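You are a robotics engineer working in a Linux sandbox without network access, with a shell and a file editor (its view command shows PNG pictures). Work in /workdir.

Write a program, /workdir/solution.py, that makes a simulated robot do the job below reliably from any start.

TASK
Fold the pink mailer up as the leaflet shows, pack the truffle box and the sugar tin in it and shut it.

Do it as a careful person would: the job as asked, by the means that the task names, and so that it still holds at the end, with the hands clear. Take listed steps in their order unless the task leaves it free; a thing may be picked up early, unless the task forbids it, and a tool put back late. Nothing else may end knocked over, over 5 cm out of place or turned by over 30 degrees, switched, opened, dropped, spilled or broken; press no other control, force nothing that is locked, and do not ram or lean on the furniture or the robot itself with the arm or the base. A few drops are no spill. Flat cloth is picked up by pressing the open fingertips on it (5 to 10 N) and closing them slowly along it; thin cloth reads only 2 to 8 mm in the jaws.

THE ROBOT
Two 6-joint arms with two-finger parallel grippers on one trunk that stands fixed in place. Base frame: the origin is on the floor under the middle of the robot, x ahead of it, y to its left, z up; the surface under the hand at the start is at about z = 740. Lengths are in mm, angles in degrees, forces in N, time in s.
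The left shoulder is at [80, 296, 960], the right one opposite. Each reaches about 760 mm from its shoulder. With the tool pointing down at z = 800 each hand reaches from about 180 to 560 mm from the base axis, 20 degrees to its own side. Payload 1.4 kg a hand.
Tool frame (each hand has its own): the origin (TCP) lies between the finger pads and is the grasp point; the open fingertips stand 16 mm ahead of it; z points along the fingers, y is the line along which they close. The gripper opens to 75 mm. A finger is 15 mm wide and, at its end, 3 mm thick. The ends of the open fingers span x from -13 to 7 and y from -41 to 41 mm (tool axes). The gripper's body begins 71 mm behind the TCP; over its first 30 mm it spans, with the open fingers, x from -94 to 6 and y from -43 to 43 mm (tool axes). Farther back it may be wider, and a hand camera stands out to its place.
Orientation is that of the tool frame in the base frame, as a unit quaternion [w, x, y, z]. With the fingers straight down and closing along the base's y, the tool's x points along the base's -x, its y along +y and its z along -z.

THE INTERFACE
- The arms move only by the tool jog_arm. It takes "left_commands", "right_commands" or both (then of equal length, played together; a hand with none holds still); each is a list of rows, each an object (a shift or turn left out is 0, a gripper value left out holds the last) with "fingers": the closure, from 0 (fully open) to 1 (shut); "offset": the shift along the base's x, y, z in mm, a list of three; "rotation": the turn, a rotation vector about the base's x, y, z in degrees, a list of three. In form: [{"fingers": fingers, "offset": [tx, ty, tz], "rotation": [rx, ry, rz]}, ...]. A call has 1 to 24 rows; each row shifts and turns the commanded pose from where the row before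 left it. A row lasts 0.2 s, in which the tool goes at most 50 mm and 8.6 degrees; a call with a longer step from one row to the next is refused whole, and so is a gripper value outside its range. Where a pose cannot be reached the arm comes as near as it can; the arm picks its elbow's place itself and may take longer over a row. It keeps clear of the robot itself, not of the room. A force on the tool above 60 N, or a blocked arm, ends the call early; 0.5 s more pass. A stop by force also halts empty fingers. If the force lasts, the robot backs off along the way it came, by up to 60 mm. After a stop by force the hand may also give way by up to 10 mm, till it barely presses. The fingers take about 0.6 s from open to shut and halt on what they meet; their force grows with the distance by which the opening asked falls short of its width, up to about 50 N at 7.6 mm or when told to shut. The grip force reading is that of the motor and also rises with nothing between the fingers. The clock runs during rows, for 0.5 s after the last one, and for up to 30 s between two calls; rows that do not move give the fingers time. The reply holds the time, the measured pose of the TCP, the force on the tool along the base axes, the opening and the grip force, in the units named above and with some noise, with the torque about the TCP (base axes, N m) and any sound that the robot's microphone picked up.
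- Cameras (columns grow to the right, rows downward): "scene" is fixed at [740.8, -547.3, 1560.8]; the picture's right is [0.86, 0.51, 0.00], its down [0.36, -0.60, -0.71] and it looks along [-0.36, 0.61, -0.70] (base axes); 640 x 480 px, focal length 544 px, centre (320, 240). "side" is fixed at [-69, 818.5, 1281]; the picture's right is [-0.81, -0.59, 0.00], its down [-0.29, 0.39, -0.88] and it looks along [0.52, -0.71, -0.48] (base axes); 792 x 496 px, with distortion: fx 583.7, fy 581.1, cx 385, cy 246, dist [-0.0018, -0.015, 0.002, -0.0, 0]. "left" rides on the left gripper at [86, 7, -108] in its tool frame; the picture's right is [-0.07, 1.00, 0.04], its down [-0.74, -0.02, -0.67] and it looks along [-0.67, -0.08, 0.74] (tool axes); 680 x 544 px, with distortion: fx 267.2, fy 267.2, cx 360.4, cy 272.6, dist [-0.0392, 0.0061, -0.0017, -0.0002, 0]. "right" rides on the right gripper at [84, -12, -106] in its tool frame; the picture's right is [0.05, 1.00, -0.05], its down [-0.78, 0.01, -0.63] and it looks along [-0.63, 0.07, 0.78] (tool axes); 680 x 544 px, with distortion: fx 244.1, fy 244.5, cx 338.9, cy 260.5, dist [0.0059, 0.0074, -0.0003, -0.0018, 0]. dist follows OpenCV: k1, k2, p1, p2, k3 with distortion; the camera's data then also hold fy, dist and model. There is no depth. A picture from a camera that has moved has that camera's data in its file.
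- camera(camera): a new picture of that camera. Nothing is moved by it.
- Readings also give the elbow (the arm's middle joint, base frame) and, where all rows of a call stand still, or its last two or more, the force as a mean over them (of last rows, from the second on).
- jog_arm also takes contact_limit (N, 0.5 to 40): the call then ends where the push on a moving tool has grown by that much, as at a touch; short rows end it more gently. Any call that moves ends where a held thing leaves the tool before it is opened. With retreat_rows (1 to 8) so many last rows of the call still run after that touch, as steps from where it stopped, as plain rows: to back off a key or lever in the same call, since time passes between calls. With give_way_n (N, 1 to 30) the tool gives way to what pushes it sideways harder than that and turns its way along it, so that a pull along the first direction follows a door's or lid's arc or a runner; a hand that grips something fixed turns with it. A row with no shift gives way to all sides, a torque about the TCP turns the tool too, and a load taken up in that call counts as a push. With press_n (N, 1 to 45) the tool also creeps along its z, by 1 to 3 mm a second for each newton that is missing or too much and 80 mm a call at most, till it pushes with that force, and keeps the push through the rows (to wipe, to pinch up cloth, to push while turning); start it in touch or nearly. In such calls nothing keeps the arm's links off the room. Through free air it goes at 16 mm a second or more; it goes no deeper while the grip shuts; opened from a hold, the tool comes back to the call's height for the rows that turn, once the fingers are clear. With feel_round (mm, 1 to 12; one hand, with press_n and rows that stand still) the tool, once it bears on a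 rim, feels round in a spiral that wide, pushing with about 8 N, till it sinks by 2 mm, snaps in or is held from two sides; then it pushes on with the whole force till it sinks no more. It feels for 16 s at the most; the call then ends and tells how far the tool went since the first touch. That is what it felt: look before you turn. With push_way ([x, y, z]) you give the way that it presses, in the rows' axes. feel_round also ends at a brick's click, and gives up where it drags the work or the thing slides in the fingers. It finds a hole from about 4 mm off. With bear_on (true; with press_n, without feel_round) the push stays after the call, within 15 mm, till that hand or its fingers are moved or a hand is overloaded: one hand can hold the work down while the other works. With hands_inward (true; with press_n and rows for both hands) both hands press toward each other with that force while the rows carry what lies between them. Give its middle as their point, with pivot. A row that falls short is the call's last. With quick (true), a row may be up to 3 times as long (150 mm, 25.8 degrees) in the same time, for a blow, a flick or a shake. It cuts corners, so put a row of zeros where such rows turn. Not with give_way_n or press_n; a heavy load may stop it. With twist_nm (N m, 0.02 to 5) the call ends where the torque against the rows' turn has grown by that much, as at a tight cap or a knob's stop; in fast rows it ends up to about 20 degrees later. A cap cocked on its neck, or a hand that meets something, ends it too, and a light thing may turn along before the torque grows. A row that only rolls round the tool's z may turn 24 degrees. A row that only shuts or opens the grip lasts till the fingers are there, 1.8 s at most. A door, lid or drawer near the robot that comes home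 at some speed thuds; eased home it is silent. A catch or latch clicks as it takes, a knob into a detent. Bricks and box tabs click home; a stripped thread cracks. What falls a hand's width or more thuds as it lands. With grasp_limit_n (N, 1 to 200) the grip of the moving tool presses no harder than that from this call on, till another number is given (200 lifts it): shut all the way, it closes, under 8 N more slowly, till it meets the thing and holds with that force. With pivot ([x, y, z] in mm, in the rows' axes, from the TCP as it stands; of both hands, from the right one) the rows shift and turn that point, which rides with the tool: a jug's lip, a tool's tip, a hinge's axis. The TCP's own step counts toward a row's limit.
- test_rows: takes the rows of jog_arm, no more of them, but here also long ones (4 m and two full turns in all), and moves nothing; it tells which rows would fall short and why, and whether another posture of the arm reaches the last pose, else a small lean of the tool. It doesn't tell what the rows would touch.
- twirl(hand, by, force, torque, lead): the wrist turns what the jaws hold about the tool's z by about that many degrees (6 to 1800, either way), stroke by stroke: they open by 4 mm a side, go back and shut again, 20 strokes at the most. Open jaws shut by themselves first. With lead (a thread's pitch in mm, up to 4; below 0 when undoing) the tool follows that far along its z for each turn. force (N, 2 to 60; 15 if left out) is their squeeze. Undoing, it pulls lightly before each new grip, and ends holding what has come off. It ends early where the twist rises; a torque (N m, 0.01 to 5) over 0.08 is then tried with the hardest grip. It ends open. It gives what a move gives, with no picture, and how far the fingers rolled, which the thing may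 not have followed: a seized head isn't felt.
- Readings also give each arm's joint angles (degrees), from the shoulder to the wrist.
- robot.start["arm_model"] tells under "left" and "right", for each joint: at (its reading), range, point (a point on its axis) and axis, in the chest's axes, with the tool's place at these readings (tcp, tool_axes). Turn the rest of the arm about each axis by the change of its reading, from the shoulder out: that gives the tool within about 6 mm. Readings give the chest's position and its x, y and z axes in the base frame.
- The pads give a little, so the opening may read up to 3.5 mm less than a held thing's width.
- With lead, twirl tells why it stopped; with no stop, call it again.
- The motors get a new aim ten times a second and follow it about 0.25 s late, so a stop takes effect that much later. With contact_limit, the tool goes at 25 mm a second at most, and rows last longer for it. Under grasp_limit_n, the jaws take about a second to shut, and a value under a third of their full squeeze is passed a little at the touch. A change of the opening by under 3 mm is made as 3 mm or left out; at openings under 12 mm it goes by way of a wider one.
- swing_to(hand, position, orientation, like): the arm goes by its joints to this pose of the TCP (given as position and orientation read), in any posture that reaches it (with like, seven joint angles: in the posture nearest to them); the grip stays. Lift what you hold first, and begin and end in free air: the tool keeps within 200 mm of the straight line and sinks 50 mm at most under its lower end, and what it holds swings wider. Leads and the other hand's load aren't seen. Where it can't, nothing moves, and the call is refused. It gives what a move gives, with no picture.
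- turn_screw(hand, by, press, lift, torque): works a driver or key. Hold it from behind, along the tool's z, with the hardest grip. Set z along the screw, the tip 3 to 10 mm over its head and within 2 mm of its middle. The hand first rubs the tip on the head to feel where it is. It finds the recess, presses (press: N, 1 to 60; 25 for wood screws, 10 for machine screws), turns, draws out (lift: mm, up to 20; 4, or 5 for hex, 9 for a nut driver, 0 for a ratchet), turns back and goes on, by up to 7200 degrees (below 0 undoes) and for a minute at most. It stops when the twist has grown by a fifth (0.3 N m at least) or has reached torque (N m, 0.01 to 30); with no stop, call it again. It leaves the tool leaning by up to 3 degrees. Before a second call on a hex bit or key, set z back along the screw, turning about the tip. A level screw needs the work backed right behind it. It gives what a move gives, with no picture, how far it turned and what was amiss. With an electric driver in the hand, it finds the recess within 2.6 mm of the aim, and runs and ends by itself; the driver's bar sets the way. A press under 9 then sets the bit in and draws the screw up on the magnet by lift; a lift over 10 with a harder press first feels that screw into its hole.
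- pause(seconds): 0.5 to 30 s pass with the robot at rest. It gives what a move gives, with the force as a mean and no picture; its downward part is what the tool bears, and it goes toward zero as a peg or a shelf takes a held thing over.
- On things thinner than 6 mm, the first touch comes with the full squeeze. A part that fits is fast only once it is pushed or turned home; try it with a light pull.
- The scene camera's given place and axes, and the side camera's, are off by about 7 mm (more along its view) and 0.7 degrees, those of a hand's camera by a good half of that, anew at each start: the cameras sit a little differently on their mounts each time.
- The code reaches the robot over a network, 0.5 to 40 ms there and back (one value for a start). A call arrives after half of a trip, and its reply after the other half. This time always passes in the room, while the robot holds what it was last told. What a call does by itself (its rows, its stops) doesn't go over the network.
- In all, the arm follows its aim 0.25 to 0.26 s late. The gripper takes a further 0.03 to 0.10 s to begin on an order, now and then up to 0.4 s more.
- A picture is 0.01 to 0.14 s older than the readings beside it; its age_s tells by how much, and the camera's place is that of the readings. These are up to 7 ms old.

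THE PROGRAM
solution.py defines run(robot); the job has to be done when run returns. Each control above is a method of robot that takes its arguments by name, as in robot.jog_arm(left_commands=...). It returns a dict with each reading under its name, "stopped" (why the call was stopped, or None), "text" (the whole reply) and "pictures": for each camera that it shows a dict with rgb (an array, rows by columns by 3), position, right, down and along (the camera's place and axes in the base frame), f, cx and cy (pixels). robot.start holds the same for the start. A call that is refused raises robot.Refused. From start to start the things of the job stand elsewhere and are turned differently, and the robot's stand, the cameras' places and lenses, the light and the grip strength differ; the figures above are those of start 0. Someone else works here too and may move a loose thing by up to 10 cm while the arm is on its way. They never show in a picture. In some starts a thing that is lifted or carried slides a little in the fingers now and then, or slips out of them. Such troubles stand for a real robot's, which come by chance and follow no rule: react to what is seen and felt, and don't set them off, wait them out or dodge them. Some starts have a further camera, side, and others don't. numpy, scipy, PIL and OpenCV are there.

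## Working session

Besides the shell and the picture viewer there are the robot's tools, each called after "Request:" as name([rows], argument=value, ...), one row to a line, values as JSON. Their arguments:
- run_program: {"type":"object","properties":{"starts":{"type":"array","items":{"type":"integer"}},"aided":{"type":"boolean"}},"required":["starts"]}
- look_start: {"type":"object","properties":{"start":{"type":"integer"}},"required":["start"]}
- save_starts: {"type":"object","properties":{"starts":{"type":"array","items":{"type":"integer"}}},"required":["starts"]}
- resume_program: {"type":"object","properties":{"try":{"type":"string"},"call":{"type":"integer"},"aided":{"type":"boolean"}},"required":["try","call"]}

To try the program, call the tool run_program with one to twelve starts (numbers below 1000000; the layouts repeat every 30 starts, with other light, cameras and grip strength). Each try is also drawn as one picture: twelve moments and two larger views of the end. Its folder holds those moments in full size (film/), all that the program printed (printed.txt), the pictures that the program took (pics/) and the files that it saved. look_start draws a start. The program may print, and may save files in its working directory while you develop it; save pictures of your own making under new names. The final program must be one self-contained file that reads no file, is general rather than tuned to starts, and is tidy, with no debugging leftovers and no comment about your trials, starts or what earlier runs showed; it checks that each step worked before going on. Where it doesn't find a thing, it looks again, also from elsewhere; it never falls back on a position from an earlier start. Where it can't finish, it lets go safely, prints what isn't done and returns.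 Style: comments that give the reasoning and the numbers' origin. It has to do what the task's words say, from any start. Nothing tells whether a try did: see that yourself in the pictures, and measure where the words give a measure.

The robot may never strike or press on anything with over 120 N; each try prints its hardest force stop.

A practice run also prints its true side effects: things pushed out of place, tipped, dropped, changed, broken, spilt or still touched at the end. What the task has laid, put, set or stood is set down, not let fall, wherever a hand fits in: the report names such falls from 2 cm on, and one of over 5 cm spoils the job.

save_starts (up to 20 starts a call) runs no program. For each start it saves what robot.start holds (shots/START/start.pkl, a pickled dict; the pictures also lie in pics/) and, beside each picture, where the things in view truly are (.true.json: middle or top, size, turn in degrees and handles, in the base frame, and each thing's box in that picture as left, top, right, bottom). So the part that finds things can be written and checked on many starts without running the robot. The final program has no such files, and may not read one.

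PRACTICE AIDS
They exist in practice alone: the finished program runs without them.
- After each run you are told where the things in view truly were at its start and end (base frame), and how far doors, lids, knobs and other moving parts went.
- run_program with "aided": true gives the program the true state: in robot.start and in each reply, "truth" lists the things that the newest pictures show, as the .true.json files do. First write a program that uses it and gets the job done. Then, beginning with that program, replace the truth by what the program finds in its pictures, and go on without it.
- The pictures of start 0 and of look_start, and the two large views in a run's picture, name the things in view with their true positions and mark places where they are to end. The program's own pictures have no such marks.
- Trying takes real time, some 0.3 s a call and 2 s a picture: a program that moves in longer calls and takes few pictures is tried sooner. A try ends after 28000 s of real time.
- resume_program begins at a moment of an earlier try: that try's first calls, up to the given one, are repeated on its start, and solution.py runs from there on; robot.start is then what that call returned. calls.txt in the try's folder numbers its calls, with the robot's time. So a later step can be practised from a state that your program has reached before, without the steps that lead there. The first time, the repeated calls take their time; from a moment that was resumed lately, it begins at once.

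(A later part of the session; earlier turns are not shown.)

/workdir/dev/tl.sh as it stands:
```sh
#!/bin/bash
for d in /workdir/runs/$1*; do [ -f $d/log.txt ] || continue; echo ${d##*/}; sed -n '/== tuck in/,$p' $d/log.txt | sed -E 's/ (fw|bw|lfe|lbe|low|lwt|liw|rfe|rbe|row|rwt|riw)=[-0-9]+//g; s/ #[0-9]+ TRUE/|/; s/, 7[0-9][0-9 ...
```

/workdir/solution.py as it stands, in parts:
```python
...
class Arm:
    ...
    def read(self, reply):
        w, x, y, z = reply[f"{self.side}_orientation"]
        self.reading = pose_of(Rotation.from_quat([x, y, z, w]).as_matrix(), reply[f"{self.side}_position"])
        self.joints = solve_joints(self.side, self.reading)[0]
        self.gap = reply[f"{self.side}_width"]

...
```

Request:
resume_program(try="151_start87", call=574, aided=true)

```text
start 87: the program ran to its end; ended at 1073 s after 48 calls; force stops 0; side effects: none; picture: runs/152_start87/film.png
truly, at the start (base frame, mm): pink mailer middle [405.0, 88.0, 740.0], turned -82.0 degrees; truffle box middle [471.0, 417.0, 749.0], turned -113.0 degrees; pink mailer inside top [409.0, 88.0, 741.0], turned -82.0 degrees; sugar tin middle [490.0, -221.0, 747.0], turned 97.0 degrees; white globe middle [468.0, -446.0, 763.0], turned 36.0 degrees; battery middle [314.0, -525.0, 752.0], turned -88.0 degrees; battery middle [275.0, -526.0, 752.0], turned -88.0 degrees; battery rest middle [294.0, -525.0, 745.0], turned -88.0 degrees; white globe middle [502.0, -493.0, 763.0], turned 36.0 degrees; white globe middle [515.0, -412.0, 763.0], turned 36.0 degrees; globe holder middle [508.0, -452.0, 744.0], turned -54.0 degrees; copper post middle [262.0, 584.0, 769.0], turned 34.0 degrees; copper post middle [325.0, 518.0, 769.0], turned 9.0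 degrees; white globe middle [549.0, -459.0, 763.0], turned 36.0 degrees; copper post middle [312.0, 603.0, 769.0], turned 14.0 degrees; copper post middle [259.0, 661.0, 769.0], turned -12.0 degrees
truly, at the end (base frame, mm): pink mailer middle [430.0, -4.0, 740.0], turned -95.0 degrees; truffle box middle [462.0, -7.0, 752.0], turned 85.0 degrees; sugar tin middle [411.0, -16.0, 750.0], turned 94.0 degrees; pink mailer left wall top middle [437.0, 86.0, 806.0], turned to 93.7 degrees (shut 90.0, open 0.0); pink mailer right wall top middle [422.0, -93.0, 806.0], turned to 93.4 degrees (shut 90.0, open 0.0); pink mailer left front ear middle [404.0, 89.0, 772.0], turned to 89.5 degrees (shut 90.0, open 0.0); pink mailer left lid wing middle [437.0, 73.0, 780.0], turned to 101.8 degrees (shut 90.0, open 0.0); pink mailer left outer wall middle [437.0, 90.0, 773.0], turned to 89.6 degrees (shut 90.0, open 0.0); pink mailer left inner wall middle [437.0, 83.0, 773.0], turned to 85.7 degrees (shut 90.0, open 0.0); pink mailer lid middle [430.0, -4.0, 804.0], turned to 91.5 degrees (shut 90.0, open 0.0); pink mailer front wall middle [370.0, 1.0, 773.0], turned to 89.4 degrees (shut 90.0, open 0.0); pink mailer tuck flap middle [373.0, 1.0, 772.0], turned to 88.1 degrees (shut 90.0, open 0.0); pink mailer right lid wing middle [424.0, -81.0, 780.0], turned to 101.0 degrees (shut 90.0, open 0.0); pink mailer right front ear middle [389.0, -91.0, 772.0], turned to 89.5 degrees (shut 90.0, open 0.0); pink mailer right inner wall middle [422.0, -90.0, 773.0], turned to 86.0 degrees (shut 90.0, open 0.0); pink mailer right outer wall middle [422.0, -97.0, 773.0], turned to 89.6 degrees (shut 90.0, open 0.0)
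truly, parts that move: pink mailer left inner wall turns from 90 (shut) to 0 (open) degrees: -0 at the start, -0 to 125.3 on the way, 85.7 at the end; pink mailer left wall top turns from 90 (shut) to 0 (open) degrees: -0 at the start, -0 to 94.9 on the way, 93.7 at the end; pink mailer left outer wall turns from 90 (shut) to 0 (open) degrees: -0 at the start, -0 to 90.5 on the way, 89.6 at the end; pink mailer left front ear turns from 90 (shut) to 0 (open) degrees: -0 at the start, -74.1 to 149.7 on the way, 89.5 at the end; pink mailer left back ear turns from 90 (shut) to 0 (open) degrees: 0 at the start, 0 to 154 on the way, 89.6 at the end; pink mailer front wall turns from 90 (shut) to 0 (open) degrees: 0 at the start, 0 to 159.9 on the way, 89.4 at the end; pink mailer back wall turns from 90 (shut) to 0 (open) degrees: -0 at the start, -0.3 to 91.1 on the way, 90.8 at the end; pink mailer right outer wall turns from 90 (shut) to 0 (open) degrees: -0 at the start, -0 to 90.5 on the way, 89.6 at the end
```

Request:
resume_program(try="151_start108", call=536, aided=true)

```text
start 108: the program ran to its end; ended at 1034 s after 47 calls; force stops 0; side effects: none; picture: runs/153_start108/film.png
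truly, at the start (base frame, mm): pink mailer middle [423.0, 152.0, 734.0], turned -113.0 degrees; truffle box middle [445.0, 438.0, 744.0], turned -24.0 degrees; pink mailer inside top [427.0, 151.0, 735.0], turned -113.0 degrees; sugar tin middle [534.0, -251.0, 742.0], turned -46.0 degrees; battery middle [385.0, -430.0, 747.0], turned -102.0 degrees; battery middle [346.0, -422.0, 747.0], turned -102.0 degrees; battery rest middle [365.0, -426.0, 740.0], turned -102.0 degrees; white globe middle [465.0, -387.0, 757.0], turned 47.0 degrees; copper post middle [230.0, 535.0, 763.0], turned 36.0 degrees; white globe middle [507.0, -427.0, 757.0], turned 47.0 degrees; copper post middle [257.0, 469.0, 763.0], turned 24.0 degrees; white globe middle [505.0, -345.0, 757.0], turned 47.0 degrees; globe holder middle [506.0, -386.0, 738.0], turned -43.0 degrees; copper post middle [206.0, 622.0, 763.0], turned -13.0 degrees; white globe middle [547.0, -385.0, 757.0], turned 47.0 degrees; copper post middle [283.0, 673.0, 763.0], turned 12.0 degrees
truly, at the end (base frame, mm): pink mailer middle [410.0, 7.0, 734.0], turned -92.0 degrees; truffle box middle [443.0, 3.0, 747.0], turned -95.0 degrees; pink mailer inside top [414.0, 7.0, 735.0], turned -92.0 degrees; sugar tin middle [395.0, -5.0, 745.0], turned -102.0 degrees; pink mailer left wall top middle [413.0, 97.0, 801.0], turned to 93.6 degrees (shut 90.0, open 0.0); pink mailer right wall top middle [408.0, -83.0, 801.0], turned to 93.2 degrees (shut 90.0, open 0.0); pink mailer left front ear middle [380.0, 98.0, 766.0], turned to 89.5 degrees (shut 90.0, open 0.0); pink mailer left lid wing middle [413.0, 84.0, 774.0], turned to 100.9 degrees (shut 90.0, open 0.0); pink mailer left outer wall middle [413.0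, 101.0, 768.0], turned to 89.6 degrees (shut 90.0, open 0.0); pink mailer left inner wall middle [413.0, 93.0, 767.0], turned to 85.8 degrees (shut 90.0, open 0.0); pink mailer lid middle [411.0, 7.0, 798.0], turned to 91.3 degrees (shut 90.0, open 0.0); pink mailer front wall middle [351.0, 9.0, 767.0], turned to 89.3 degrees (shut 90.0, open 0.0); pink mailer tuck flap middle [354.0, 9.0, 766.0], turned to 88.3 degrees (shut 90.0, open 0.0); pink mailer right lid wing middle [409.0, -70.0, 774.0], turned to 101.7 degrees (shut 90.0, open 0.0); pink mailer right front ear middle [375.0, -82.0, 766.0], turned to 89.5 degrees (shut 90.0, open 0.0); pink mailer right inner wall middle [408.0, -79.0, 767.0], turned to 86.1 degrees (shut 90.0, open 0.0)
truly, parts that move: pink mailer left front ear turns from 90 (shut) to 0 (open) degrees: -0 at the start, -78.2 to 149.6 on the way, 89.5 at the end; pink mailer front wall turns from 90 (shut) to 0 (open) degrees: 0 at the start, 0 to 161.2 on the way, 89.3 at the end; pink mailer left outer wall turns from 90 (shut) to 0 (open) degrees: -0 at the start, -1.3 to 90.5 on the way, 89.6 at the end; pink mailer left wall top turns from 90 (shut) to 0 (open) degrees: -0 at the start, -0 to 95 on the way, 93.6 at the end; pink mailer left inner wall turns from 90 (shut) to 0 (open) degrees: -0 at the start, -0 to 128.1 on the way, 85.8 at the end; pink mailer back wall turns from 90 (shut) to 0 (open) degrees: -0 at the start, -0 to 91.1 on the way, 91 at the end; pink mailer right outer wall turns from 90 (shut) to 0 (open) degrees: -0 at the start, -0 to 90.6 on the way, 89.6 at the end; pink mailer right front ear turns from 90 (shut) to 0 (open) degrees: -0 at the start, -78.2 to 150.1 on the way, 89.5 at the end
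```

```bash
cd /workdir/runs; for r in 152* 153*; do ../dev/tl.sh $r | cut -c1-150 | sed 's/llw.*//' | sed -n '1p;15,23p'; done
```

```text
152_start87
 #595 r [38. -15.6 144.8] err [-2. 0.7 5. ] push [-1.2 -0.3 -6.2] w 46.2 | [429, -1] -92 l=19 tf=115 
 #597 r [38.6 -29.1 127.5] err [-1.4 -1.5 1.5] push [-0.8 -0.4 -6.5] w 56.3 | [429, -1] -92 l=32 tf=115 
 #599 r [39.4 -39.4 106.3] err [-0.6 -3.1 -4.1] push [-0. 0.1 -5.7] w 61.2 | [429, -1] -92 l=47 tf=115 
stopped in row 5 (right hand): the held thing left the tool; the commanded pose is now the measured one [-0.7, -0.7, 0.4] [-1.8, -1.0, 2.0]
 #602 r [37.8 -39.9 67.2] err [-2.2 5.8 0.2] push [-0.3 3. -6.1] w 58.1 | [439, -1] -93 l=69 tf=113 
 #604 r [37.6 -40.6 67. ] err [-2.4 5. 0.1] push [1.1 1.5 -4.1] w 59.8 | [439, -1] -93 l=70 tf=111 
 #609 r [37. -40.9 66.7] err [-3. 4.7 -0.3] push [-0.1 0.5 -4.6] w 60.2 | [439, -1] -93 l=70 tf=110 
 #611 r [38. -1.5 67. ] err [-2. -2.5 -0.7] push [-1.3 2.8 -7.9] w 74.5 | [429, -4] -95 l=92 tf=88 
 #614 r [38.8 -1.4 66.7] err [-1.2 -2.4 -1. ] push [-1.5 2.2 -20.2] w 74.5 | [429, -4] -95 l=92 tf=88 
153_start108
 #557 r [8.6 -18.5 144.2] err [-1.4 -3.1 3.5] push [-0.6 -0.2 -6.4] w 45.8 | [411, 7] -92 l=21 tf=115 
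 #559 r [9.7 -30.2 127.8] err [-0.3 -3.2 1. ] push [-0.3 -0.1 -6.4] w 55.4 | [411, 7] -92 l=32 tf=115 
 #561 r [11.3 -36.9 109.9] err [1.3 -0.9 -1.1] push [-0.4 0.1 -7. ] w 65.9 | [410, 7] -92 l=40 tf=115 
 #563 r [11.8 -44.6 68.6] err [1.8 1. 1.6] push [-2.9 4.3 -10.7] w 62.7 | [411, 7] -92 l=65 tf=115 
 #565 r [11.7 -44.7 67.7] err [1.7 0.9 0.7] push [-2.9 4. -10.6] w 62.7 | [411, 7] -92 l=65 tf=115 
 #570 r [10.5 -44.1 68.9] err [0.5 1.6 1.9] push [-2.5 1.1 -11.4] w 62.7 | [411, 7] -92 l=65 tf=115 
 #572 r [8.3 3.3 68.1] err [-1.7 2.3 0.4] push [-1.2 0.8 -9.9] w 74.9 | [410, 7] -92 l=91 tf=88 
 #575 r [8.8 1.7 68.2] err [-1.2 0.7 0.6] push [-0.9 0.4 -18.5] w 74.9 | [410, 7] -92 l=91 tf=88 
#582 look lr [410.4 6.8] -91.8 l=92(+1) tf=90(+2)
```

```bash
cd /workdir/dev; cat fin.py; python fin.py; cd ..; wc solution.py; python -m pyflakes solution.py 2>&1 | head; python - <<'E'
import ast,re,collections
s=open('/workdir/solution.py').read()
t=ast.parse(s)
words=collections.Counter(re.findall(r'[A-Za-z_]\w*',s))
names=collections.Counter()
for n in ast.walk(t):
    if isinstance(n,ast.Name) and isinstance(n.ctx,ast.Load): names[n.id]+=1
    if isinstance(n,ast.Attribute) and isinstance(n.ctx,ast.Load): names[n.attr]+=1
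for n in ast.walk(t):
    if isinstance(n,(ast.FunctionDef,ast.ClassDef)) and not names[n.name] and not n.name.startswith('__'): print('unused def',n.name)
    if isinstance(n,ast.Name) and isinstance(n.ctx,ast.Store) and not names[n.id] and n.id!='_': print('unused name',n.id,n.lineno)
    if isinstance(n,ast.Attribute) and isinstance(n.ctx,ast.Store) and not names[n.attr]: print('unused attr',n.attr,n.lineno)
    if isinstance(n,ast.alias) and not names[(n.asname or n.name)]: print('unused import',n.name)
    if isinstance(n,ast.FunctionDef):
        loads={m.id for m in ast.walk(n) if isinstance(m,ast.Name) and isinstance(m.ctx,ast.Load)}
        for m in ast.walk(n):
            if isinstance(m,ast.Name) and isinstance(m.ctx,ast.Store) and m.id not in loads and m.id!='_': print('unused local',n.name,m.id)
        for a in n.args.args:
            if a.arg not in loads and a.arg!='self': print('unused arg',n.name,a.arg)
import builtins
defined={n.name for n in ast.walk(t) if isinstance(n,(ast.FunctionDef,ast.ClassDef))}|{n.id for n in ast.walk(t) if isinstance(n,ast.Name) and isinstance(n.ctx,ast.Store)}|{n.arg for n in ast.walk(t) if isinstance(n,ast.arg)}|{(n.asname or n.name) for n in ast.walk(t) if isinstance(n,ast.alias)}|set(dir(builtins))|{n.name for n in ast.walk(t) if isinstance(n,ast.ExceptHandler)}
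print({n.id for n in ast.walk(t) if isinstance(n,ast.Name)}-defined)
print(max(map(len,s.split('\n'))), sum(len(l)>130 for l in s.split('\n')))
E
grep -n -i "debug\|CHUNK\|truth\|trial\|\bstart [0-9]\|\bruns\?\b\|practice\|open(" solution.py | cut -c1-160
```

```text
import glob,re
s='\n\n\n'.join(open(f).read().strip('\n') for f in sorted(glob.glob('/workdir/src/*.py')))+'\n'
s=re.sub(r'(?m)^ *(if [^:\n]*: )?(debug|note|show|truth|explain|explain_travel)\(.*\n','',s)
s=re.sub(r'(?s)    @property\n    def push\(self\):.*?\n\n','',s,1)
open('/workdir/solution.py','w').write(s); compile(s,'s','exec')
print(len(s.split('\n')),[l for l in s.split('\n') if re.search(r'debug|truth|CHUNK|show\(|note\(|\.push\b',l)])
2598 []
  2597  17094 136229 solution.py
python3.13: No module named pyflakes
unused arg wall_holds stages
unused arg front_holds stages
unused arg rim_holds stages
unused local check_load miss
unused def run
set()
142 11
731:# plate: its edge on the camera's side runs along z, the other at 45 degrees.
853:        """Runs arms through their lists of aims side by side, at `speed` millimetres a row."""
1028:        # Thin lines of that colour also run along the card's edges.
2584:def run(robot):/workdir/dev/fin.py:4: DeprecationWarning: 'count' is passed as positional argument
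  s=re.sub(r'(?s)    @property\n    def push\(self\):.*?\n\n','',s,1)
```

```bash
cd /workdir/src; cat a_*.py b_*.py
```

```text
"""Fold the pink mailer, pack the truffle box and the sugar tin, and shut it."""
import itertools
import math
import re
from functools import partial

import cv2
import numpy as np
from scipy.ndimage import map_coordinates
from scipy.optimize import least_squares
from scipy.spatial.distance import cdist
from scipy.spatial.transform import Rotation

# ------------------------------------------------------------------------------------------------
# Geometry.  Millimetres, degrees and newtons throughout; a pose is a 4 x 4 matrix.
# ------------------------------------------------------------------------------------------------


class Trouble(Exception):
    """A step did not work out.  The text says what was seen or felt."""


def vec(*values):
    return np.array(values, float)


EX, EY, EZ = np.eye(3)
norm = np.linalg.norm


def unit(v):
    return np.asarray(v, float) / norm(v)


def sin(angle):
    return math.sin(math.radians(angle))


def cos(angle):
    return math.cos(math.radians(angle))


def wrap(angle):
    return (angle + 180) % 360 - 180


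def heading(v):
    return math.degrees(math.atan2(v[1], v[0]))


def rot_x(a):
    return vec([1, 0, 0], [0, cos(a), -sin(a)], [0, sin(a), cos(a)])


def rot_y(a):
    return vec([cos(a), 0, sin(a)], [0, 1, 0], [-sin(a), 0, cos(a)])


def rot_z(a):
    return vec([cos(a), -sin(a), 0], [sin(a), cos(a), 0], [0, 0, 1])


def rot(rotvec):
    return cv2.Rodrigues(np.radians(np.asarray(rotvec, float)))[0]


def rotvec_of(axes):
    return Rotation.from_matrix(axes).as_rotvec(degrees=True)


def pose_of(axes, origin):
    pose = np.eye(4)
    pose[:3, :3], pose[:3, 3] = axes, origin
    return pose


def inverse(pose):
    return pose_of(pose[:3, :3].T, -pose[:3, :3].T @ pose[:3, 3])


def place(pose, points):
    return np.asarray(points, float) @ pose[:3, :3].T + pose[:3, 3]


def motion(change, about):
    """The rigid motion that turns by change[3:] about a point and shifts by change[:3]."""
    turn = rot(change[3:])
    return pose_of(turn, about - turn @ about + change[:3])


def change_between(first, second):
    return np.r_[second[:3, 3] - first[:3, 3], rotvec_of(second[:3, :3] @ first[:3, :3].T)]


def steps(first, last, size):
    """Evenly spaced values from first to last, at most `size` apart."""
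    return np.linspace(first, last, int(math.ceil(np.abs(np.subtract(last, first)).max() / size)) + 1)


# ------------------------------------------------------------------------------------------------
# The arm's chain.  Link lengths and ranges are those of robot.start["arm_model"], written with one
# sign convention for both arms; the elbow is straight at 14 degrees.
# ------------------------------------------------------------------------------------------------

SIDES = {"left": -1, "right": 1}
JOINT_LOW = vec(-148, -88, 14, -88, -88, -118)
JOINT_HIGH = vec(148, 118, 175, 88, 88, 118)
UPPER_ARM, FOREARM, WRIST_LINK = 264.0, vec(245, 0, 60), 74.0
TCP_FROM_WRIST = vec(166.3, 0, -44)
TOOL_IN_FLANGE = vec([0, 0, 1], [0, 1, 0], [-1, 0, 0])


def arm_root(side):
    return vec(60, -300 * SIDES[side], 960)


def link_poses(side, q):
    """Poses of upper arm, forearm, wrist link, flange and tool."""
    axes = rot_z(q[0])
    upper = pose_of(axes @ rot_y(q[1]), arm_root(side) + 20 * axes[:, 0])
    fore = upper @ pose_of(rot_y(q[2] - 90), UPPER_ARM * EZ)
    wrist = fore @ pose_of(rot_y(q[3]), FOREARM)
    flange = wrist @ pose_of(rot_z(q[4]) @ rot_x(q[5]), WRIST_LINK * EX)
    return upper, fore, wrist, flange, flange @ pose_of(TOOL_IN_FLANGE, TCP_FROM_WRIST)


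def tool_pose(side, q):
    return link_poses(side, q)[-1]


def solve_joints(side, pose):
    """Joint angles for a tool pose, and the room left to the nearest limit (below 0: out of reach)."""
    flange = pose[:3, :3] @ TOOL_IN_FLANGE.T
    wrist = pose[:3, 3] - flange @ TCP_FROM_WRIST - arm_root(side)
    swing = heading(wrist)
    local = rot_z(-swing) @ flange
    pitch = math.atan2(-local[2, 0], local[0, 0])
    out = math.hypot(wrist[0], wrist[1]) - 20 - WRIST_LINK * math.cos(pitch)
    up = wrist[2] + WRIST_LINK * math.sin(pitch)
    fore, span = math.hypot(FOREARM[0], FOREARM[2]), math.hypot(out, up)
    bend = math.acos(max(-1, min(1, (span ** 2 - UPPER_ARM ** 2 - fore ** 2) / (2 * UPPER_ARM * fore))))
    shoulder = math.atan2(out, up) - math.atan2(fore * math.sin(bend), UPPER_ARM + fore * math.cos(bend))
    elbow = bend + math.atan2(FOREARM[2], FOREARM[0])
    q = np.degrees([math.radians(swing), shoulder, elbow, pitch - shoulder - elbow + math.pi / 2,
                    math.asin(max(-1, min(1, local[1, 0]))), math.atan2(-local[1, 2], local[1, 1])])
    return q, min((q - JOINT_LOW).min(), (JOINT_HIGH - q).min(), (UPPER_ARM + fore - span) / 2)


def joint_effects(side, q):
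    """The tool's pose, and how a small turn of each joint shifts the TCP (mm per radian) and turns it: 6 x 3 each."""
    upper, fore, wrist, flange, tool = link_poses(side, q)
    axes = vec(EZ, upper[:3, 1], upper[:3, 1], upper[:3, 1], wrist[:3, 2], flange[:3, 0])
    pivots = vec(arm_root(side), upper[:3, 3], fore[:3, 3], wrist[:3, 3], flange[:3, 3], flange[:3, 3])
    return tool, np.cross(axes, tool[:3, 3] - pivots), axes


def levers(side, q, *points):
    """Torque on each joint (N m) for 1 N along each base axis, at each of some points of the tool: 6 x 3 each."""
    tool, shifts, turns = joint_effects(side, q)
    return (shifts + np.cross(turns, vec(*points)[:, None] @ tool[:3, :3].T)) / 1000


# ------------------------------------------------------------------------------------------------
# The mailer.  Its frame lies in the middle of the base panel, half way through the card: x to the
# right, y toward the lid.  The outline is measured from pictures of the flat blank.
# ------------------------------------------------------------------------------------------------

HALF_CARD = 1.5
WALL_Y, LID_Y, TUCK_Y, TUCK_END = 59.0, 126.2, 240.8, 301.0
EAR_X, EAR_END, WING_X, WING_END = 90.0, 146.0, 82.0, 141.0
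WALL_HEIGHT, ROLLED_WALL = 68.5, 9.4
OUTER_X, TOP_X, INNER_X, INNER_END = 93.3, 160.2, 167.1, 233.0


class Panel:
    """A convex piece of the blank, in the flat blank's coordinates.  Its first side is its crease;
    `sides` marks each side as a cut edge (c), a fold (f) or of no use to the cameras (-)."""

    def __init__(self, name, parent, corners, sides, mirror=(1, 1)):
        self.name, self.parent, self.sides = name, parent, sides
        self.corners = np.c_[vec(*corners) * mirror, np.zeros(len(corners))]
        along = np.roll(self.corners, -1, 0) - self.corners
        outward = np.cross(along, EZ) / norm(along, axis=1)[:, None]
        self.outward = outward * np.sign(outward[0] @ (self.corners[0] - self.corners.mean(0)))
        self.limits = (self.outward * self.corners).sum(1)
        self.axis, self.away = np.cross(EZ, self.outward[0]), -self.outward[0]
        self.length, self.crease_length = np.ptp(self.corners @ self.away), norm(along[0])

    def spot(self, radius, across):
        """The point of the outer face that lies `radius` from the crease, at `across` along it."""
        return self.away * (self.corners[0] @ self.away + radius) + np.abs(self.axis) * across - HALF_CARD * EZ

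    def beyond(self, points):
        """How far points of the flat blank lie outside this panel's outline."""
        return (points @ self.outward.T - self.limits).max(-1)


def cut_panels():
    def strip(half_width, near, far):
        return [(-half_width, near), (half_width, near), (half_width, far), (-half_width, far)]

    def side_strip(near, far, near_half, far_half):
        return [(near, -near_half), (near, near_half), (far, far_half), (far, -far_half)]

    ear = [(EAR_X, 124), (EAR_X, 61.5), (143, 61.5), (EAR_END, 66), (EAR_END, 108), (121, 122)]
    wing = [(WING_X, 234), (WING_X, 127), (100, 133), (115, 144), (130, 160.5), (WING_END, 177.5), (WING_END, 213)]
    tuck = [(-78, TUCK_Y), (78, TUCK_Y), (78, 281), (72, 295), (56, TUCK_END),
            (-56, TUCK_END), (-72, 295), (-78, 281)]
    panels = [Panel("base", None, strip(OUTER_X, -WALL_Y, WALL_Y), "ffff"),
              Panel("front wall", "base", strip(EAR_X, -WALL_Y, -125.5), "ffcf"),
              Panel("back wall", "base", strip(EAR_X, WALL_Y, LID_Y), "ffff"),
              Panel("lid", "back wall", strip(WING_X, LID_Y, TUCK_Y), "ffff"),
              Panel("tuck flap", "lid", tuck, "fc--c--c")]
    for side, sign in SIDES.items():
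        panels += [
            Panel(f"{side} front ear", "front wall", ear, "fc-ccc", (sign, -1)),
            Panel(f"{side} back ear", "back wall", ear, "fc-ccc", (sign, 1)),
            Panel(f"{side} outer wall", "base", side_strip(OUTER_X, TOP_X, 60.4, 60.4), "fcfc", (sign, 1)),
            Panel(f"{side} wall top", f"{side} outer wall", side_strip(TOP_X, INNER_X, 58, 56), "f-f-", (sign, 1)),
            Panel(f"{side} inner wall", f"{side} wall top", side_strip(INNER_X, INNER_END, 56, 53), "fccc", (sign, 1)),
            Panel(f"{side} lid wing", "lid", wing, "fcccccc", (sign, 1))]
    return panels


PANELS = cut_panels()
PANEL = {panel.name: panel for panel in PANELS}
INDEX = {panel.name: i for i, panel in enumerate(PANELS)}
# Each panel's own plane, and those through its sides (repeated up to eight).
PLANES = np.array([[(0, 0, 1, 0), *np.resize(np.c_[panel.outward, -panel.limits], (8, 4))] for panel in PANELS])


def hangs_on(name, crease):
    return name is not None and (name == crease or hangs_on(PANEL[name].parent, crease))


class Mailer:
    """Where the mailer is and how far each crease is folded."""

    def __init__(self, pose, angles=None):
        self.pose = pose
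        self.angles = {panel.name: 0.0 for panel in PANELS[1:]} | (angles or {})
        self.frames = [pose]
        for panel in PANELS[1:]:
            fold = motion(np.r_[0, 0, 0, panel.axis * self.angles[panel.name]], panel.corners[0])
            self.frames.append(self.frames[INDEX[panel.parent]] @ fold)
        self.planes = PLANES @ np.linalg.inv(self.frames)
        self.axes, self.middle = pose[:3, :3], pose[:3, 3]

    def folded(self, angles):
        return Mailer(self.pose, self.angles | angles)

    def bend(self, name):
        """A crease's angle.  The two creases of a wall's narrow top count as one."""
        return self.angles[name] + (self.angles[PANEL[name].parent] if "inner" in name else 0)

    def bent(self, name, angle):
        top = np.interp(angle, (0, 35, 100, 180), (0, 3, 30, 90))
        return self.folded({PANEL[name].parent: top, name: angle - top} if "inner" in name else {name: angle})

    def moved(self, pose):
        return Mailer(pose, self.angles)

    def frame(self, name):
        """Takes a point of the flat blank to where it is now on that panel."""
        return self.frames[INDEX[name]]

    def point(self, x, y, z, on="base"):
        return place(self.frame(on), (x, y, z))

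    def way(self, x, y, z, on="base"):
        return self.frame(on)[:3, :3] @ vec(x, y, z)

    def angle_to(self, name, point):
        """The angle at which a flap would reach this point."""
        panel = PANEL[name]
        offset = place(inverse(self.frame(panel.parent)), point) - panel.corners[0]
        return heading((offset @ panel.away, offset[2]))

    def lying(self):
        """The panels that lie flat on the table."""
        return [panel.name for panel, frame in zip(PANELS, self.frames) if frame[2, 2] > cos(3)]

    def first_hit(self, eye, rays):
        """For rays from one point: the panel that each meets first (-1: none) and at what multiple of it."""
        nearest, which = np.full(len(rays), np.inf), np.full(len(rays), -1)
        for i, (panel, frame) in enumerate(zip(PANELS, self.frames)):
            start, way = (eye - frame[:3, 3]) @ frame[:3, :3], rays @ frame[:3, :3]
            reach = (math.copysign(HALF_CARD, start[2]) - start[2]) / (way[:, 2] + 1e-12)
            hit = (reach > 0) & (reach < nearest) & (panel.beyond(start + way * reach[:, None]) < 0.3)
            nearest[hit], which[hit] = reach[hit], i
        return which, nearest

    def distance(self, points, skip=()):
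        """Distance from each point to the card, leaving out the named panels."""
        keep = [i for i, panel in enumerate(PANELS) if panel.name not in skip]
        offsets = self.planes[keep] @ np.c_[points, np.ones(len(points))].T
        return np.hypot(offsets[:, 1:].max(1, initial=0), offsets[:, 0]).min(0, initial=1e4) - HALF_CARD
```

```bash
cd /workdir; sed -n '/^def check_load/,/^def /p' solution.py; awk 'length>130{print NR": "length}' solution.py | tr '\n' ' '; awk 'length>120' solution.py | wc -l; grep -n '#\|"""' src/c_*.py src/d_*.py | cut -d: -f3- | cut -c1-170
```

```text
def check_load(rig, arm):
    """Measures how a good sits in the jaws now.  It may have slid along the pads, or out of them."""
    if not is_held(arm):
        raise Trouble(f"the {arm.load.name} has slipped out of the jaws")
    view, centred = rig.view(arm), pose_of(np.eye(3), -arm.load.middle[1] * EY)
    guess = arm.load.carried(arm.pose @ centred)
    fits = [fit_good(view, outline, guess, vec(8, 1, 3, 1, 4, 1, 0.02)) for outline in blobs(view, guess.name)
            if norm(outline.mean(0) - view.pixels(guess.middle)) < 80]
    # The frame printed on the box would fit as well, like a box that is farther away.
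    fits = [fit for fit in fits if abs((fit[0].middle - guess.middle) @ arm.pose[:3, 2]) < 9]
    good, miss = min([*fits, (guess, 0.028)], key=lambda fit: fit[1])
    arm.load = good.carried(inverse(arm.pose))


def release(rig, arm, among, *aims):
432: 138 894: 131 1422: 141 1671: 133 1672: 142 1719: 134 1962: 136 2152: 133 2176: 134 2389: 136 2424: 132 58
# ------------------------------------------------------------------------------------------------
# Seeing the mailer.
# ------------------------------------------------------------------------------------------------
    """A picture with its camera.  `pose` may be off by about `doubt`, turning about `anchor`."""
        # Every camera has its own colour cast.  Table, walls and floor are grey, and the least red of
        # what is bright, so they give the white balance.
    """The cells of a map of the table, as points at this height."""
    """Matches the flat blank's shape against the pink on the table.  Gives its pose and a score up to 1."""
    """Points every 4 mm along the panels' sides: panel number, place, outward normal, is it a cut."""
    """Where pink should end in this view: against the room, or at a cut face, which is not pink.
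    Gives panel numbers, points, pixels and the outward normals in the picture."""
    """How many pixels along each normal the pink really ends; nan where it does not within reach."""
    """Which of the outline's points move with these creases."""
    """Refines the mailer's place on the table (off by about `shift`), the creases named with their
    Gives the mailer and the share of its expected edges that were found."""
    """The number of the model's edge points that the pictures show within 2 mm, less that of the others.
    Points that fall on the same piece of an edge count as one."""
    """Rays some 6 mm apart through the room round the mailer: +1 for one that sees pink, -1 for any other."""
    """Like fit_mailer, for creases that may stand anywhere in their ranges.  Parents must come first.
    The lid's edges can be mistaken for the tray's, so for it and its flaps the pink area counts too."""
    """A lid that is nearly shut hardly changes the outline.  This is the angle at which the print on it looks
    most alike in two views, after that likeness (up to 1)."""
    """Where the mailer, folded as it is, has pink inside its outline and none round it."""
# ------------------------------------------------------------------------------------------------
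# Calibration.  The joints read some degrees off and the cameras sit some millimetres off, anew at
# each start.  The flat blank is a known pattern, so pictures of it from several postures give both.
# ------------------------------------------------------------------------------------------------
TIP_CORNER = vec(6.5, 1.7, 15.7)  # The fingertip's corner that the camera sees; y from the finger's inner face.
    """Joint offsets, the links' give (degrees per N m), the camera's mounting error and the robot's own alignment."""
        """What offsets and give add to the joints, while the tool point `at` pushes with this force."""
        """What the joints add to shift and turn all poses alike.  Pictures from a stretched arm show that
        this never exceeds 8.6 degrees in any joint."""
        """What the joints read when they truly stand at these angles."""
    """Where the two fingertips are seen, in camera axes.  They are what stays dark in all of a hand's pictures."""
    """From hand views fitted to the blank at the pose `blank`: both arms' calibrations, the blank's true
    pose and the median miss at the tool."""
        # What no model explains is the joints' play: about 1 mm and 0.3 degrees at the tool.
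            # Pointing down straight ahead of its shoulder, a hand's place is read right to about a millimetre.
```

```bash
cd /workdir/src; awk 'length>120{print substr(FILENAME,1,2)":"FNR":"$0}' *.py; sed -n 1,22p d_*.py
```

```text
c_:133:    keep |= uncovered & is_cut & (2 * HALF_CARD * cut_seen * view.focal[0] / distance > 1.2) & (mailer.distance(points + 4 * outward) > 1)
c_:207:        score += (merit / (np.clip(1 - cdist(pixels, pixels) / (3 * reach), 0, 1) * (normals @ normals.T > 0)).sum(0)).sum()
c_:220:RANGES = {"front wall": (0, 110), "back wall": (0, 93), "lid": (-12, 92), "tuck flap": (-6, 124), "front ear": (-70, 120),
c_:237:        angles = steps(*RANGES[name.removeprefix("left ").removeprefix("right ")], 1 if name in ("back wall", "lid") else 2)
c_:238:        mailer = max((mailer.bent(name, angle) for angle in angles), key=partial(merit, name, ~carried_by(creases[k + 1:])))
e_:62:LINK_BALLS = [balls((0, 0, 130, 33), (0, 0, 264, 38)), balls((0, 0, 0, 48), (60, 0, 60, 48), (110, 0, 60, 30), (245, 0, 60, 30)),
e_:194:            rows += [{arm: start.toward(end, (k + 1) / count) for arm, (start, end) in legs.items()} for k in range(count)]
e_:210:                return self.follow(holding | {arm: [row[arm] for row in rows[done:]] for arm in paths}, speed, **options)
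e_:227:        spare += [(cdist(centres, good.corners).min(1) - RADII).min() for name, good in self.goods.items() if name not in touching]
e_:249:            return min(least, self.mailer.distance(load).min(), self.surroundings.room(load).min(), load[:, 2].min() - self.table)
f_:75:    scores = [own + sum(weight for other, weight in found if norm(other.middle - good.middle) < 20) for good, own in found]
f_:91:                cv2.fillConvexPoly(hidden, cv2.convexHull(view.pixels(1.4 * good.corners - 0.4 * good.middle).astype(int)), 1)
f_:98:        self.edge, self.inward = self.front_edge(points, np.dstack(slopes) * (cv2.dilate(things, disc(2)) == 0)[..., None])
f_:108:        self.clear, self.clear_of_slim = (cv2.distanceTransform(1 - mask, cv2.DIST_L2, 5) * MAP_CELL for mask in (things, slim))
f_:117:            votes, lines = np.histogram(points @ inward / inward[0], 90, (100, 460), weights=np.clip(across, -0.02, 0.02))
f_:133:        return np.min([np.hypot(np.maximum(self.distance(points, slim), 0), np.maximum(points[:, 2] - self.level - height, 0))
g_:130:        loosened, share = fit_mailer(views, mailer, shift, {name: 3 for name, angle in mailer.angles.items() if abs(angle) > 10})
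g_:145:        aims = (sighting(rig.mailer.point(0, 20, 60), tool_axes(180 + turn * arm.sign, (-lean, -lean * arm.sign)), distance)
h_:53:               mailer.axes @ rot_y(sign * lean) @ tool_axes(-90, (0, -40)), gap, PALM - sign * max(gap, ROLLED_WALL) / 2 * EY)
h_:122:    note(getattr(plan, "keywords", ""), place(inverse(before.pose), hold.point)[:2], before.axes.T @ hold.axes[:, 2] * 10)
h_:138:    return hold.but(force=vec(*-0.7 * aim.force[:2], hold.force[2])) if hold.force[2] and (aim.force.any() or hold.force[:2].any()) else hold
i_:48:        state, finger = mailer.folded({name: angle}), hook(mailer, arm, panel, np.interp(angle, (40, 90), (tilt, 12)), pitch)
i_:52:        inward, push = (finger.axes[:, 2], finger.axes[:, 1]) if angle < 78 else (-state.way(*panel.away, on=name), normal)
i_:142:            *(stage(angle, 0) for angle in steps(last - 8, rest, 8)), stage(rest, 36), stage(rest, 36), stage(rest, 36, 45)]
i_:210:        tipped = Mailer(motion(np.r_[0, 0, 0, mailer.way(angle, 0, 0)], crease) @ mailer.pose, mailer.angles | {"front wall": angle})
i_:211:        return pulling(ear_grip(tipped, side, (41, 102), slant, gap, off), -WALL_Y, pull * (crease_torque(mailer, "front wall", angle) + 100))
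i_:241:        state = mailer.folded({"back wall": angle, ear: np.interp(angle, (first, first + 20), (mailer.angles[ear], 90))})
i_:242:        return pulling(grip(state, lean=slant + angle - first, gap=0), WALL_Y, 0.7 * crease_torque(mailer, "back wall", angle))
i_:259:        pose = motion(np.r_[0, 0, 0, mailer.way(stage - mailer.angles["back wall"], 0, 0)], mailer.point(0, WALL_Y, 0)) @ arm.aim.pose
i_:271:    start, astride, *aims = set_up(rig, arm, plans, [f"{arm.side} back ear"], partial(floor_holds, columns=(0, 20, 33, 39, 45)))
i_:335:        radius, lean = np.interp(fold, (50, 130, 160), (22, 38, 52)), np.interp(sum(angles), (80, 190, 255), (35, 28, 0))
i_:353:        lead_in = [shove(first[0], (28 * sign, 0, 60)), shove(first[0], (28 * sign, 0, 0)), *map(shove, steps(first[0], 90, 8))]
i_:355:    corners = [*np.maximum.accumulate([first, (90, first[1] + 6, first[2] + 12), (90, 16, 66), (90, 16, 130)]), (90, 55, 125)]
i_:360:    plans = (partial(roll_stroke, side=arm.side, across=across, slant=slant) for across in (20, 14) for slant in (42, 45))
i_:362:    work(rig, arm, *aims, aims[-1].but(gap=0, at=aims[-1].at * vec(1, 0, 1) + arm.sign * ROLLED_WALL / 2 * EY), speed=16, rest=2)
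i_:397:        rig.move(arm, press(cant + 8, cant), *(press(force, less) for less in np.linspace(cant, 8, 12)), speed=10, rest=4)
j1:40:            for toward in homeward + vec(0, 25, -25, 50, -50, 80, -80) if good.name == TIN else (lengthwise, lengthwise + 180):
j1:51:    touches = [Aim(place(good.pose, good.size[2] * EZ), tool_axes(heading(homeward) + turn, lean * way), 0, force=-3.5 * EZ)
j1:79:            arm, grip = choose(grips(rig, good), lambda way: (rig.room(way[0], way[1].but(up * EZ), touching=[name]) for up in (0, 50)))
j1:101:                arm.load, arm.taken_at = Good(name, size, inverse(arm.pose) @ rig.goods.pop(name).pose), grip.but(gap=arm.gap)
j1:159:    moves = (motion(np.r_[spot - good.middle, 0, 0, turn], good.middle) for spot in spots for turn in (0, 30, -30, 60, -60))
j1:180:    return [stage(-8, 112, width), stage(6, 75, width), stage(18, down + 8, width), stage(18, down, width, force=(0, 0, -1.5)),
j1:182:            pushing(-18, 45), pushing(-20, 12), pushing(face - 4, 10, force=(0, 2, 0)), pushing(-8, 14), pushing(-20, 100)]
j1:196:    return [stage(-22, 112, width), stage(-22, 56, width), stage(front, 46, width), stage(front, down, width, (0, 0, -1.5)),
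j1:207:        plans = [partial(tin_stroke, arm=arm, pitch=pitch, box_width=rig.packed[BOX].size[1]) for pitch in (22, 25, 19, 16, 13)]
j2:11:    return place(inverse(mailer.pose), [place(mailer.frames[i], point) for i, point in zip(OUTLINE[0][::3], OUTLINE[1][::3])])
j2:19:    for_hands = [(INNER_END * sign * share, y, 0) for side, sign in SIDES.items() if f"{side} outer wall" in mailer.lying()
j2:49:    routes = [[goal]] + [[*(pose_of(pose[:3, :3], middle + (x, y, 0) - pose[:3, :3] @ BLANK_CENTRE) for pose in (start, goal)), goal]
j2:73:    ways = {arm: [way / max(norm(way), 2) for way in np.gradient([aim.point for aim in path], axis=0)] for arm, path in paths.items()}
j2:136:        holds, count = choose((end_holds(rig, moves, *ends) for ends in opposite_ends(rig.mailer)), merit, 10 * len(moves) - 20)
j2:147:        debug("drag", *(place(inverse(poses[0]), hold.point)[:2] for hold in holds.values()), len(moves), change_between(poses[count - 1], rig.mailer.pose)[[0, 1, 5]])
j2:168:                yield from (rig.room(arm, aim, None, state, ["front wall"]) for aim, _ in plumb_stroke(state, arm.side, lean))
k_:32:        return Aim(state.point(*panel.spot(46, 185), on=name), axes, 24, TIP + 12 * np.cross(*hand)[2] * EY, force), state
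k_:70:            *(stage(*angles) for angles in steps((turn - 100, 100), (5, 64), 10)), stage(0, 64, 30), stage(0, 64, 30, 44)]
k_:99:    return [(touching.slack(40 * EZ), mailer), (touching.slack(), mailer), *stages, (shut.slack(), state), (shut.slack(70 * EZ), state)]
k_:111:        on_flap, lever = np.interp(fold, (loose, TUCKED), (0, 3.4)), lid.length + 45 * cos(fold) - gap * sin(angle - slant)
k_:112:        on_lid = (crease_torque(mailer, "lid", angle) - on_flap * (45 + lid.length * cos(fold))) / lever * (angle > first)
k_:129:            [press(68, 14, 60, 5), press(70, 6, 60, 5), *pressing_stroke(mailer.folded({"lid": 72}), sign, across, lean)[2:]])
k_:133:    plans = (partial(stroke, sign=arm.sign, across=across, lean=lean) for lean in (30, 38, 46, 22) for across in (10, 25, 40))
k_:134:    return choose(plans, lambda plan: (rig.room(arm, aim, None, state, LID_PARTS) for aim, state in stages_of(plan(rig.mailer))), 3)
# ------------------------------------------------------------------------------------------------
# Calibration.  The joints read some degrees off and the cameras sit some millimetres off, anew at
# each start.  The flat blank is a known pattern, so pictures of it from several postures give both.
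# ------------------------------------------------------------------------------------------------

HAND_WEIGHT, HAND_CENTRE = 10.0, vec(-35, 0, -110)
TIP_CORNER = vec(6.5, 1.7, 15.7)  # The fingertip's corner that the camera sees; y from the finger's inner face.
STRAIGHT_AHEAD = vec((0, 25, 125, 30, 0, 0), (0, 45, 90, 45, 0, 0), (0, 10, 100, 70, 0, 0))


class Calibration:
    """Joint offsets, the links' give (degrees per N m), the camera's mounting error and the robot's own alignment."""

    USUAL = np.r_[np.zeros(6), 0.05, 0.07, 0.1, 0.45, 0.83, 0.8, np.zeros(10), -0.8, 0]
    SPREAD = np.r_[1, 1, 1, 3, 3, 3, 0.02, 0.03, 0.03, 0.1, 0.1, 0.2, 3, 3, 3, 0.4, 0.4, 0.4, 20, 6, 6, 0.3, 0.8, 1.2]

    def __init__(self, side, values=USUAL):
        self.side, self.values = side, values
        self.offsets, self.give = values[:6], values[6:12]

    def bending(self, q, force, at):
        """What offsets and give add to the joints, while the tool point `at` pushes with this force."""
```

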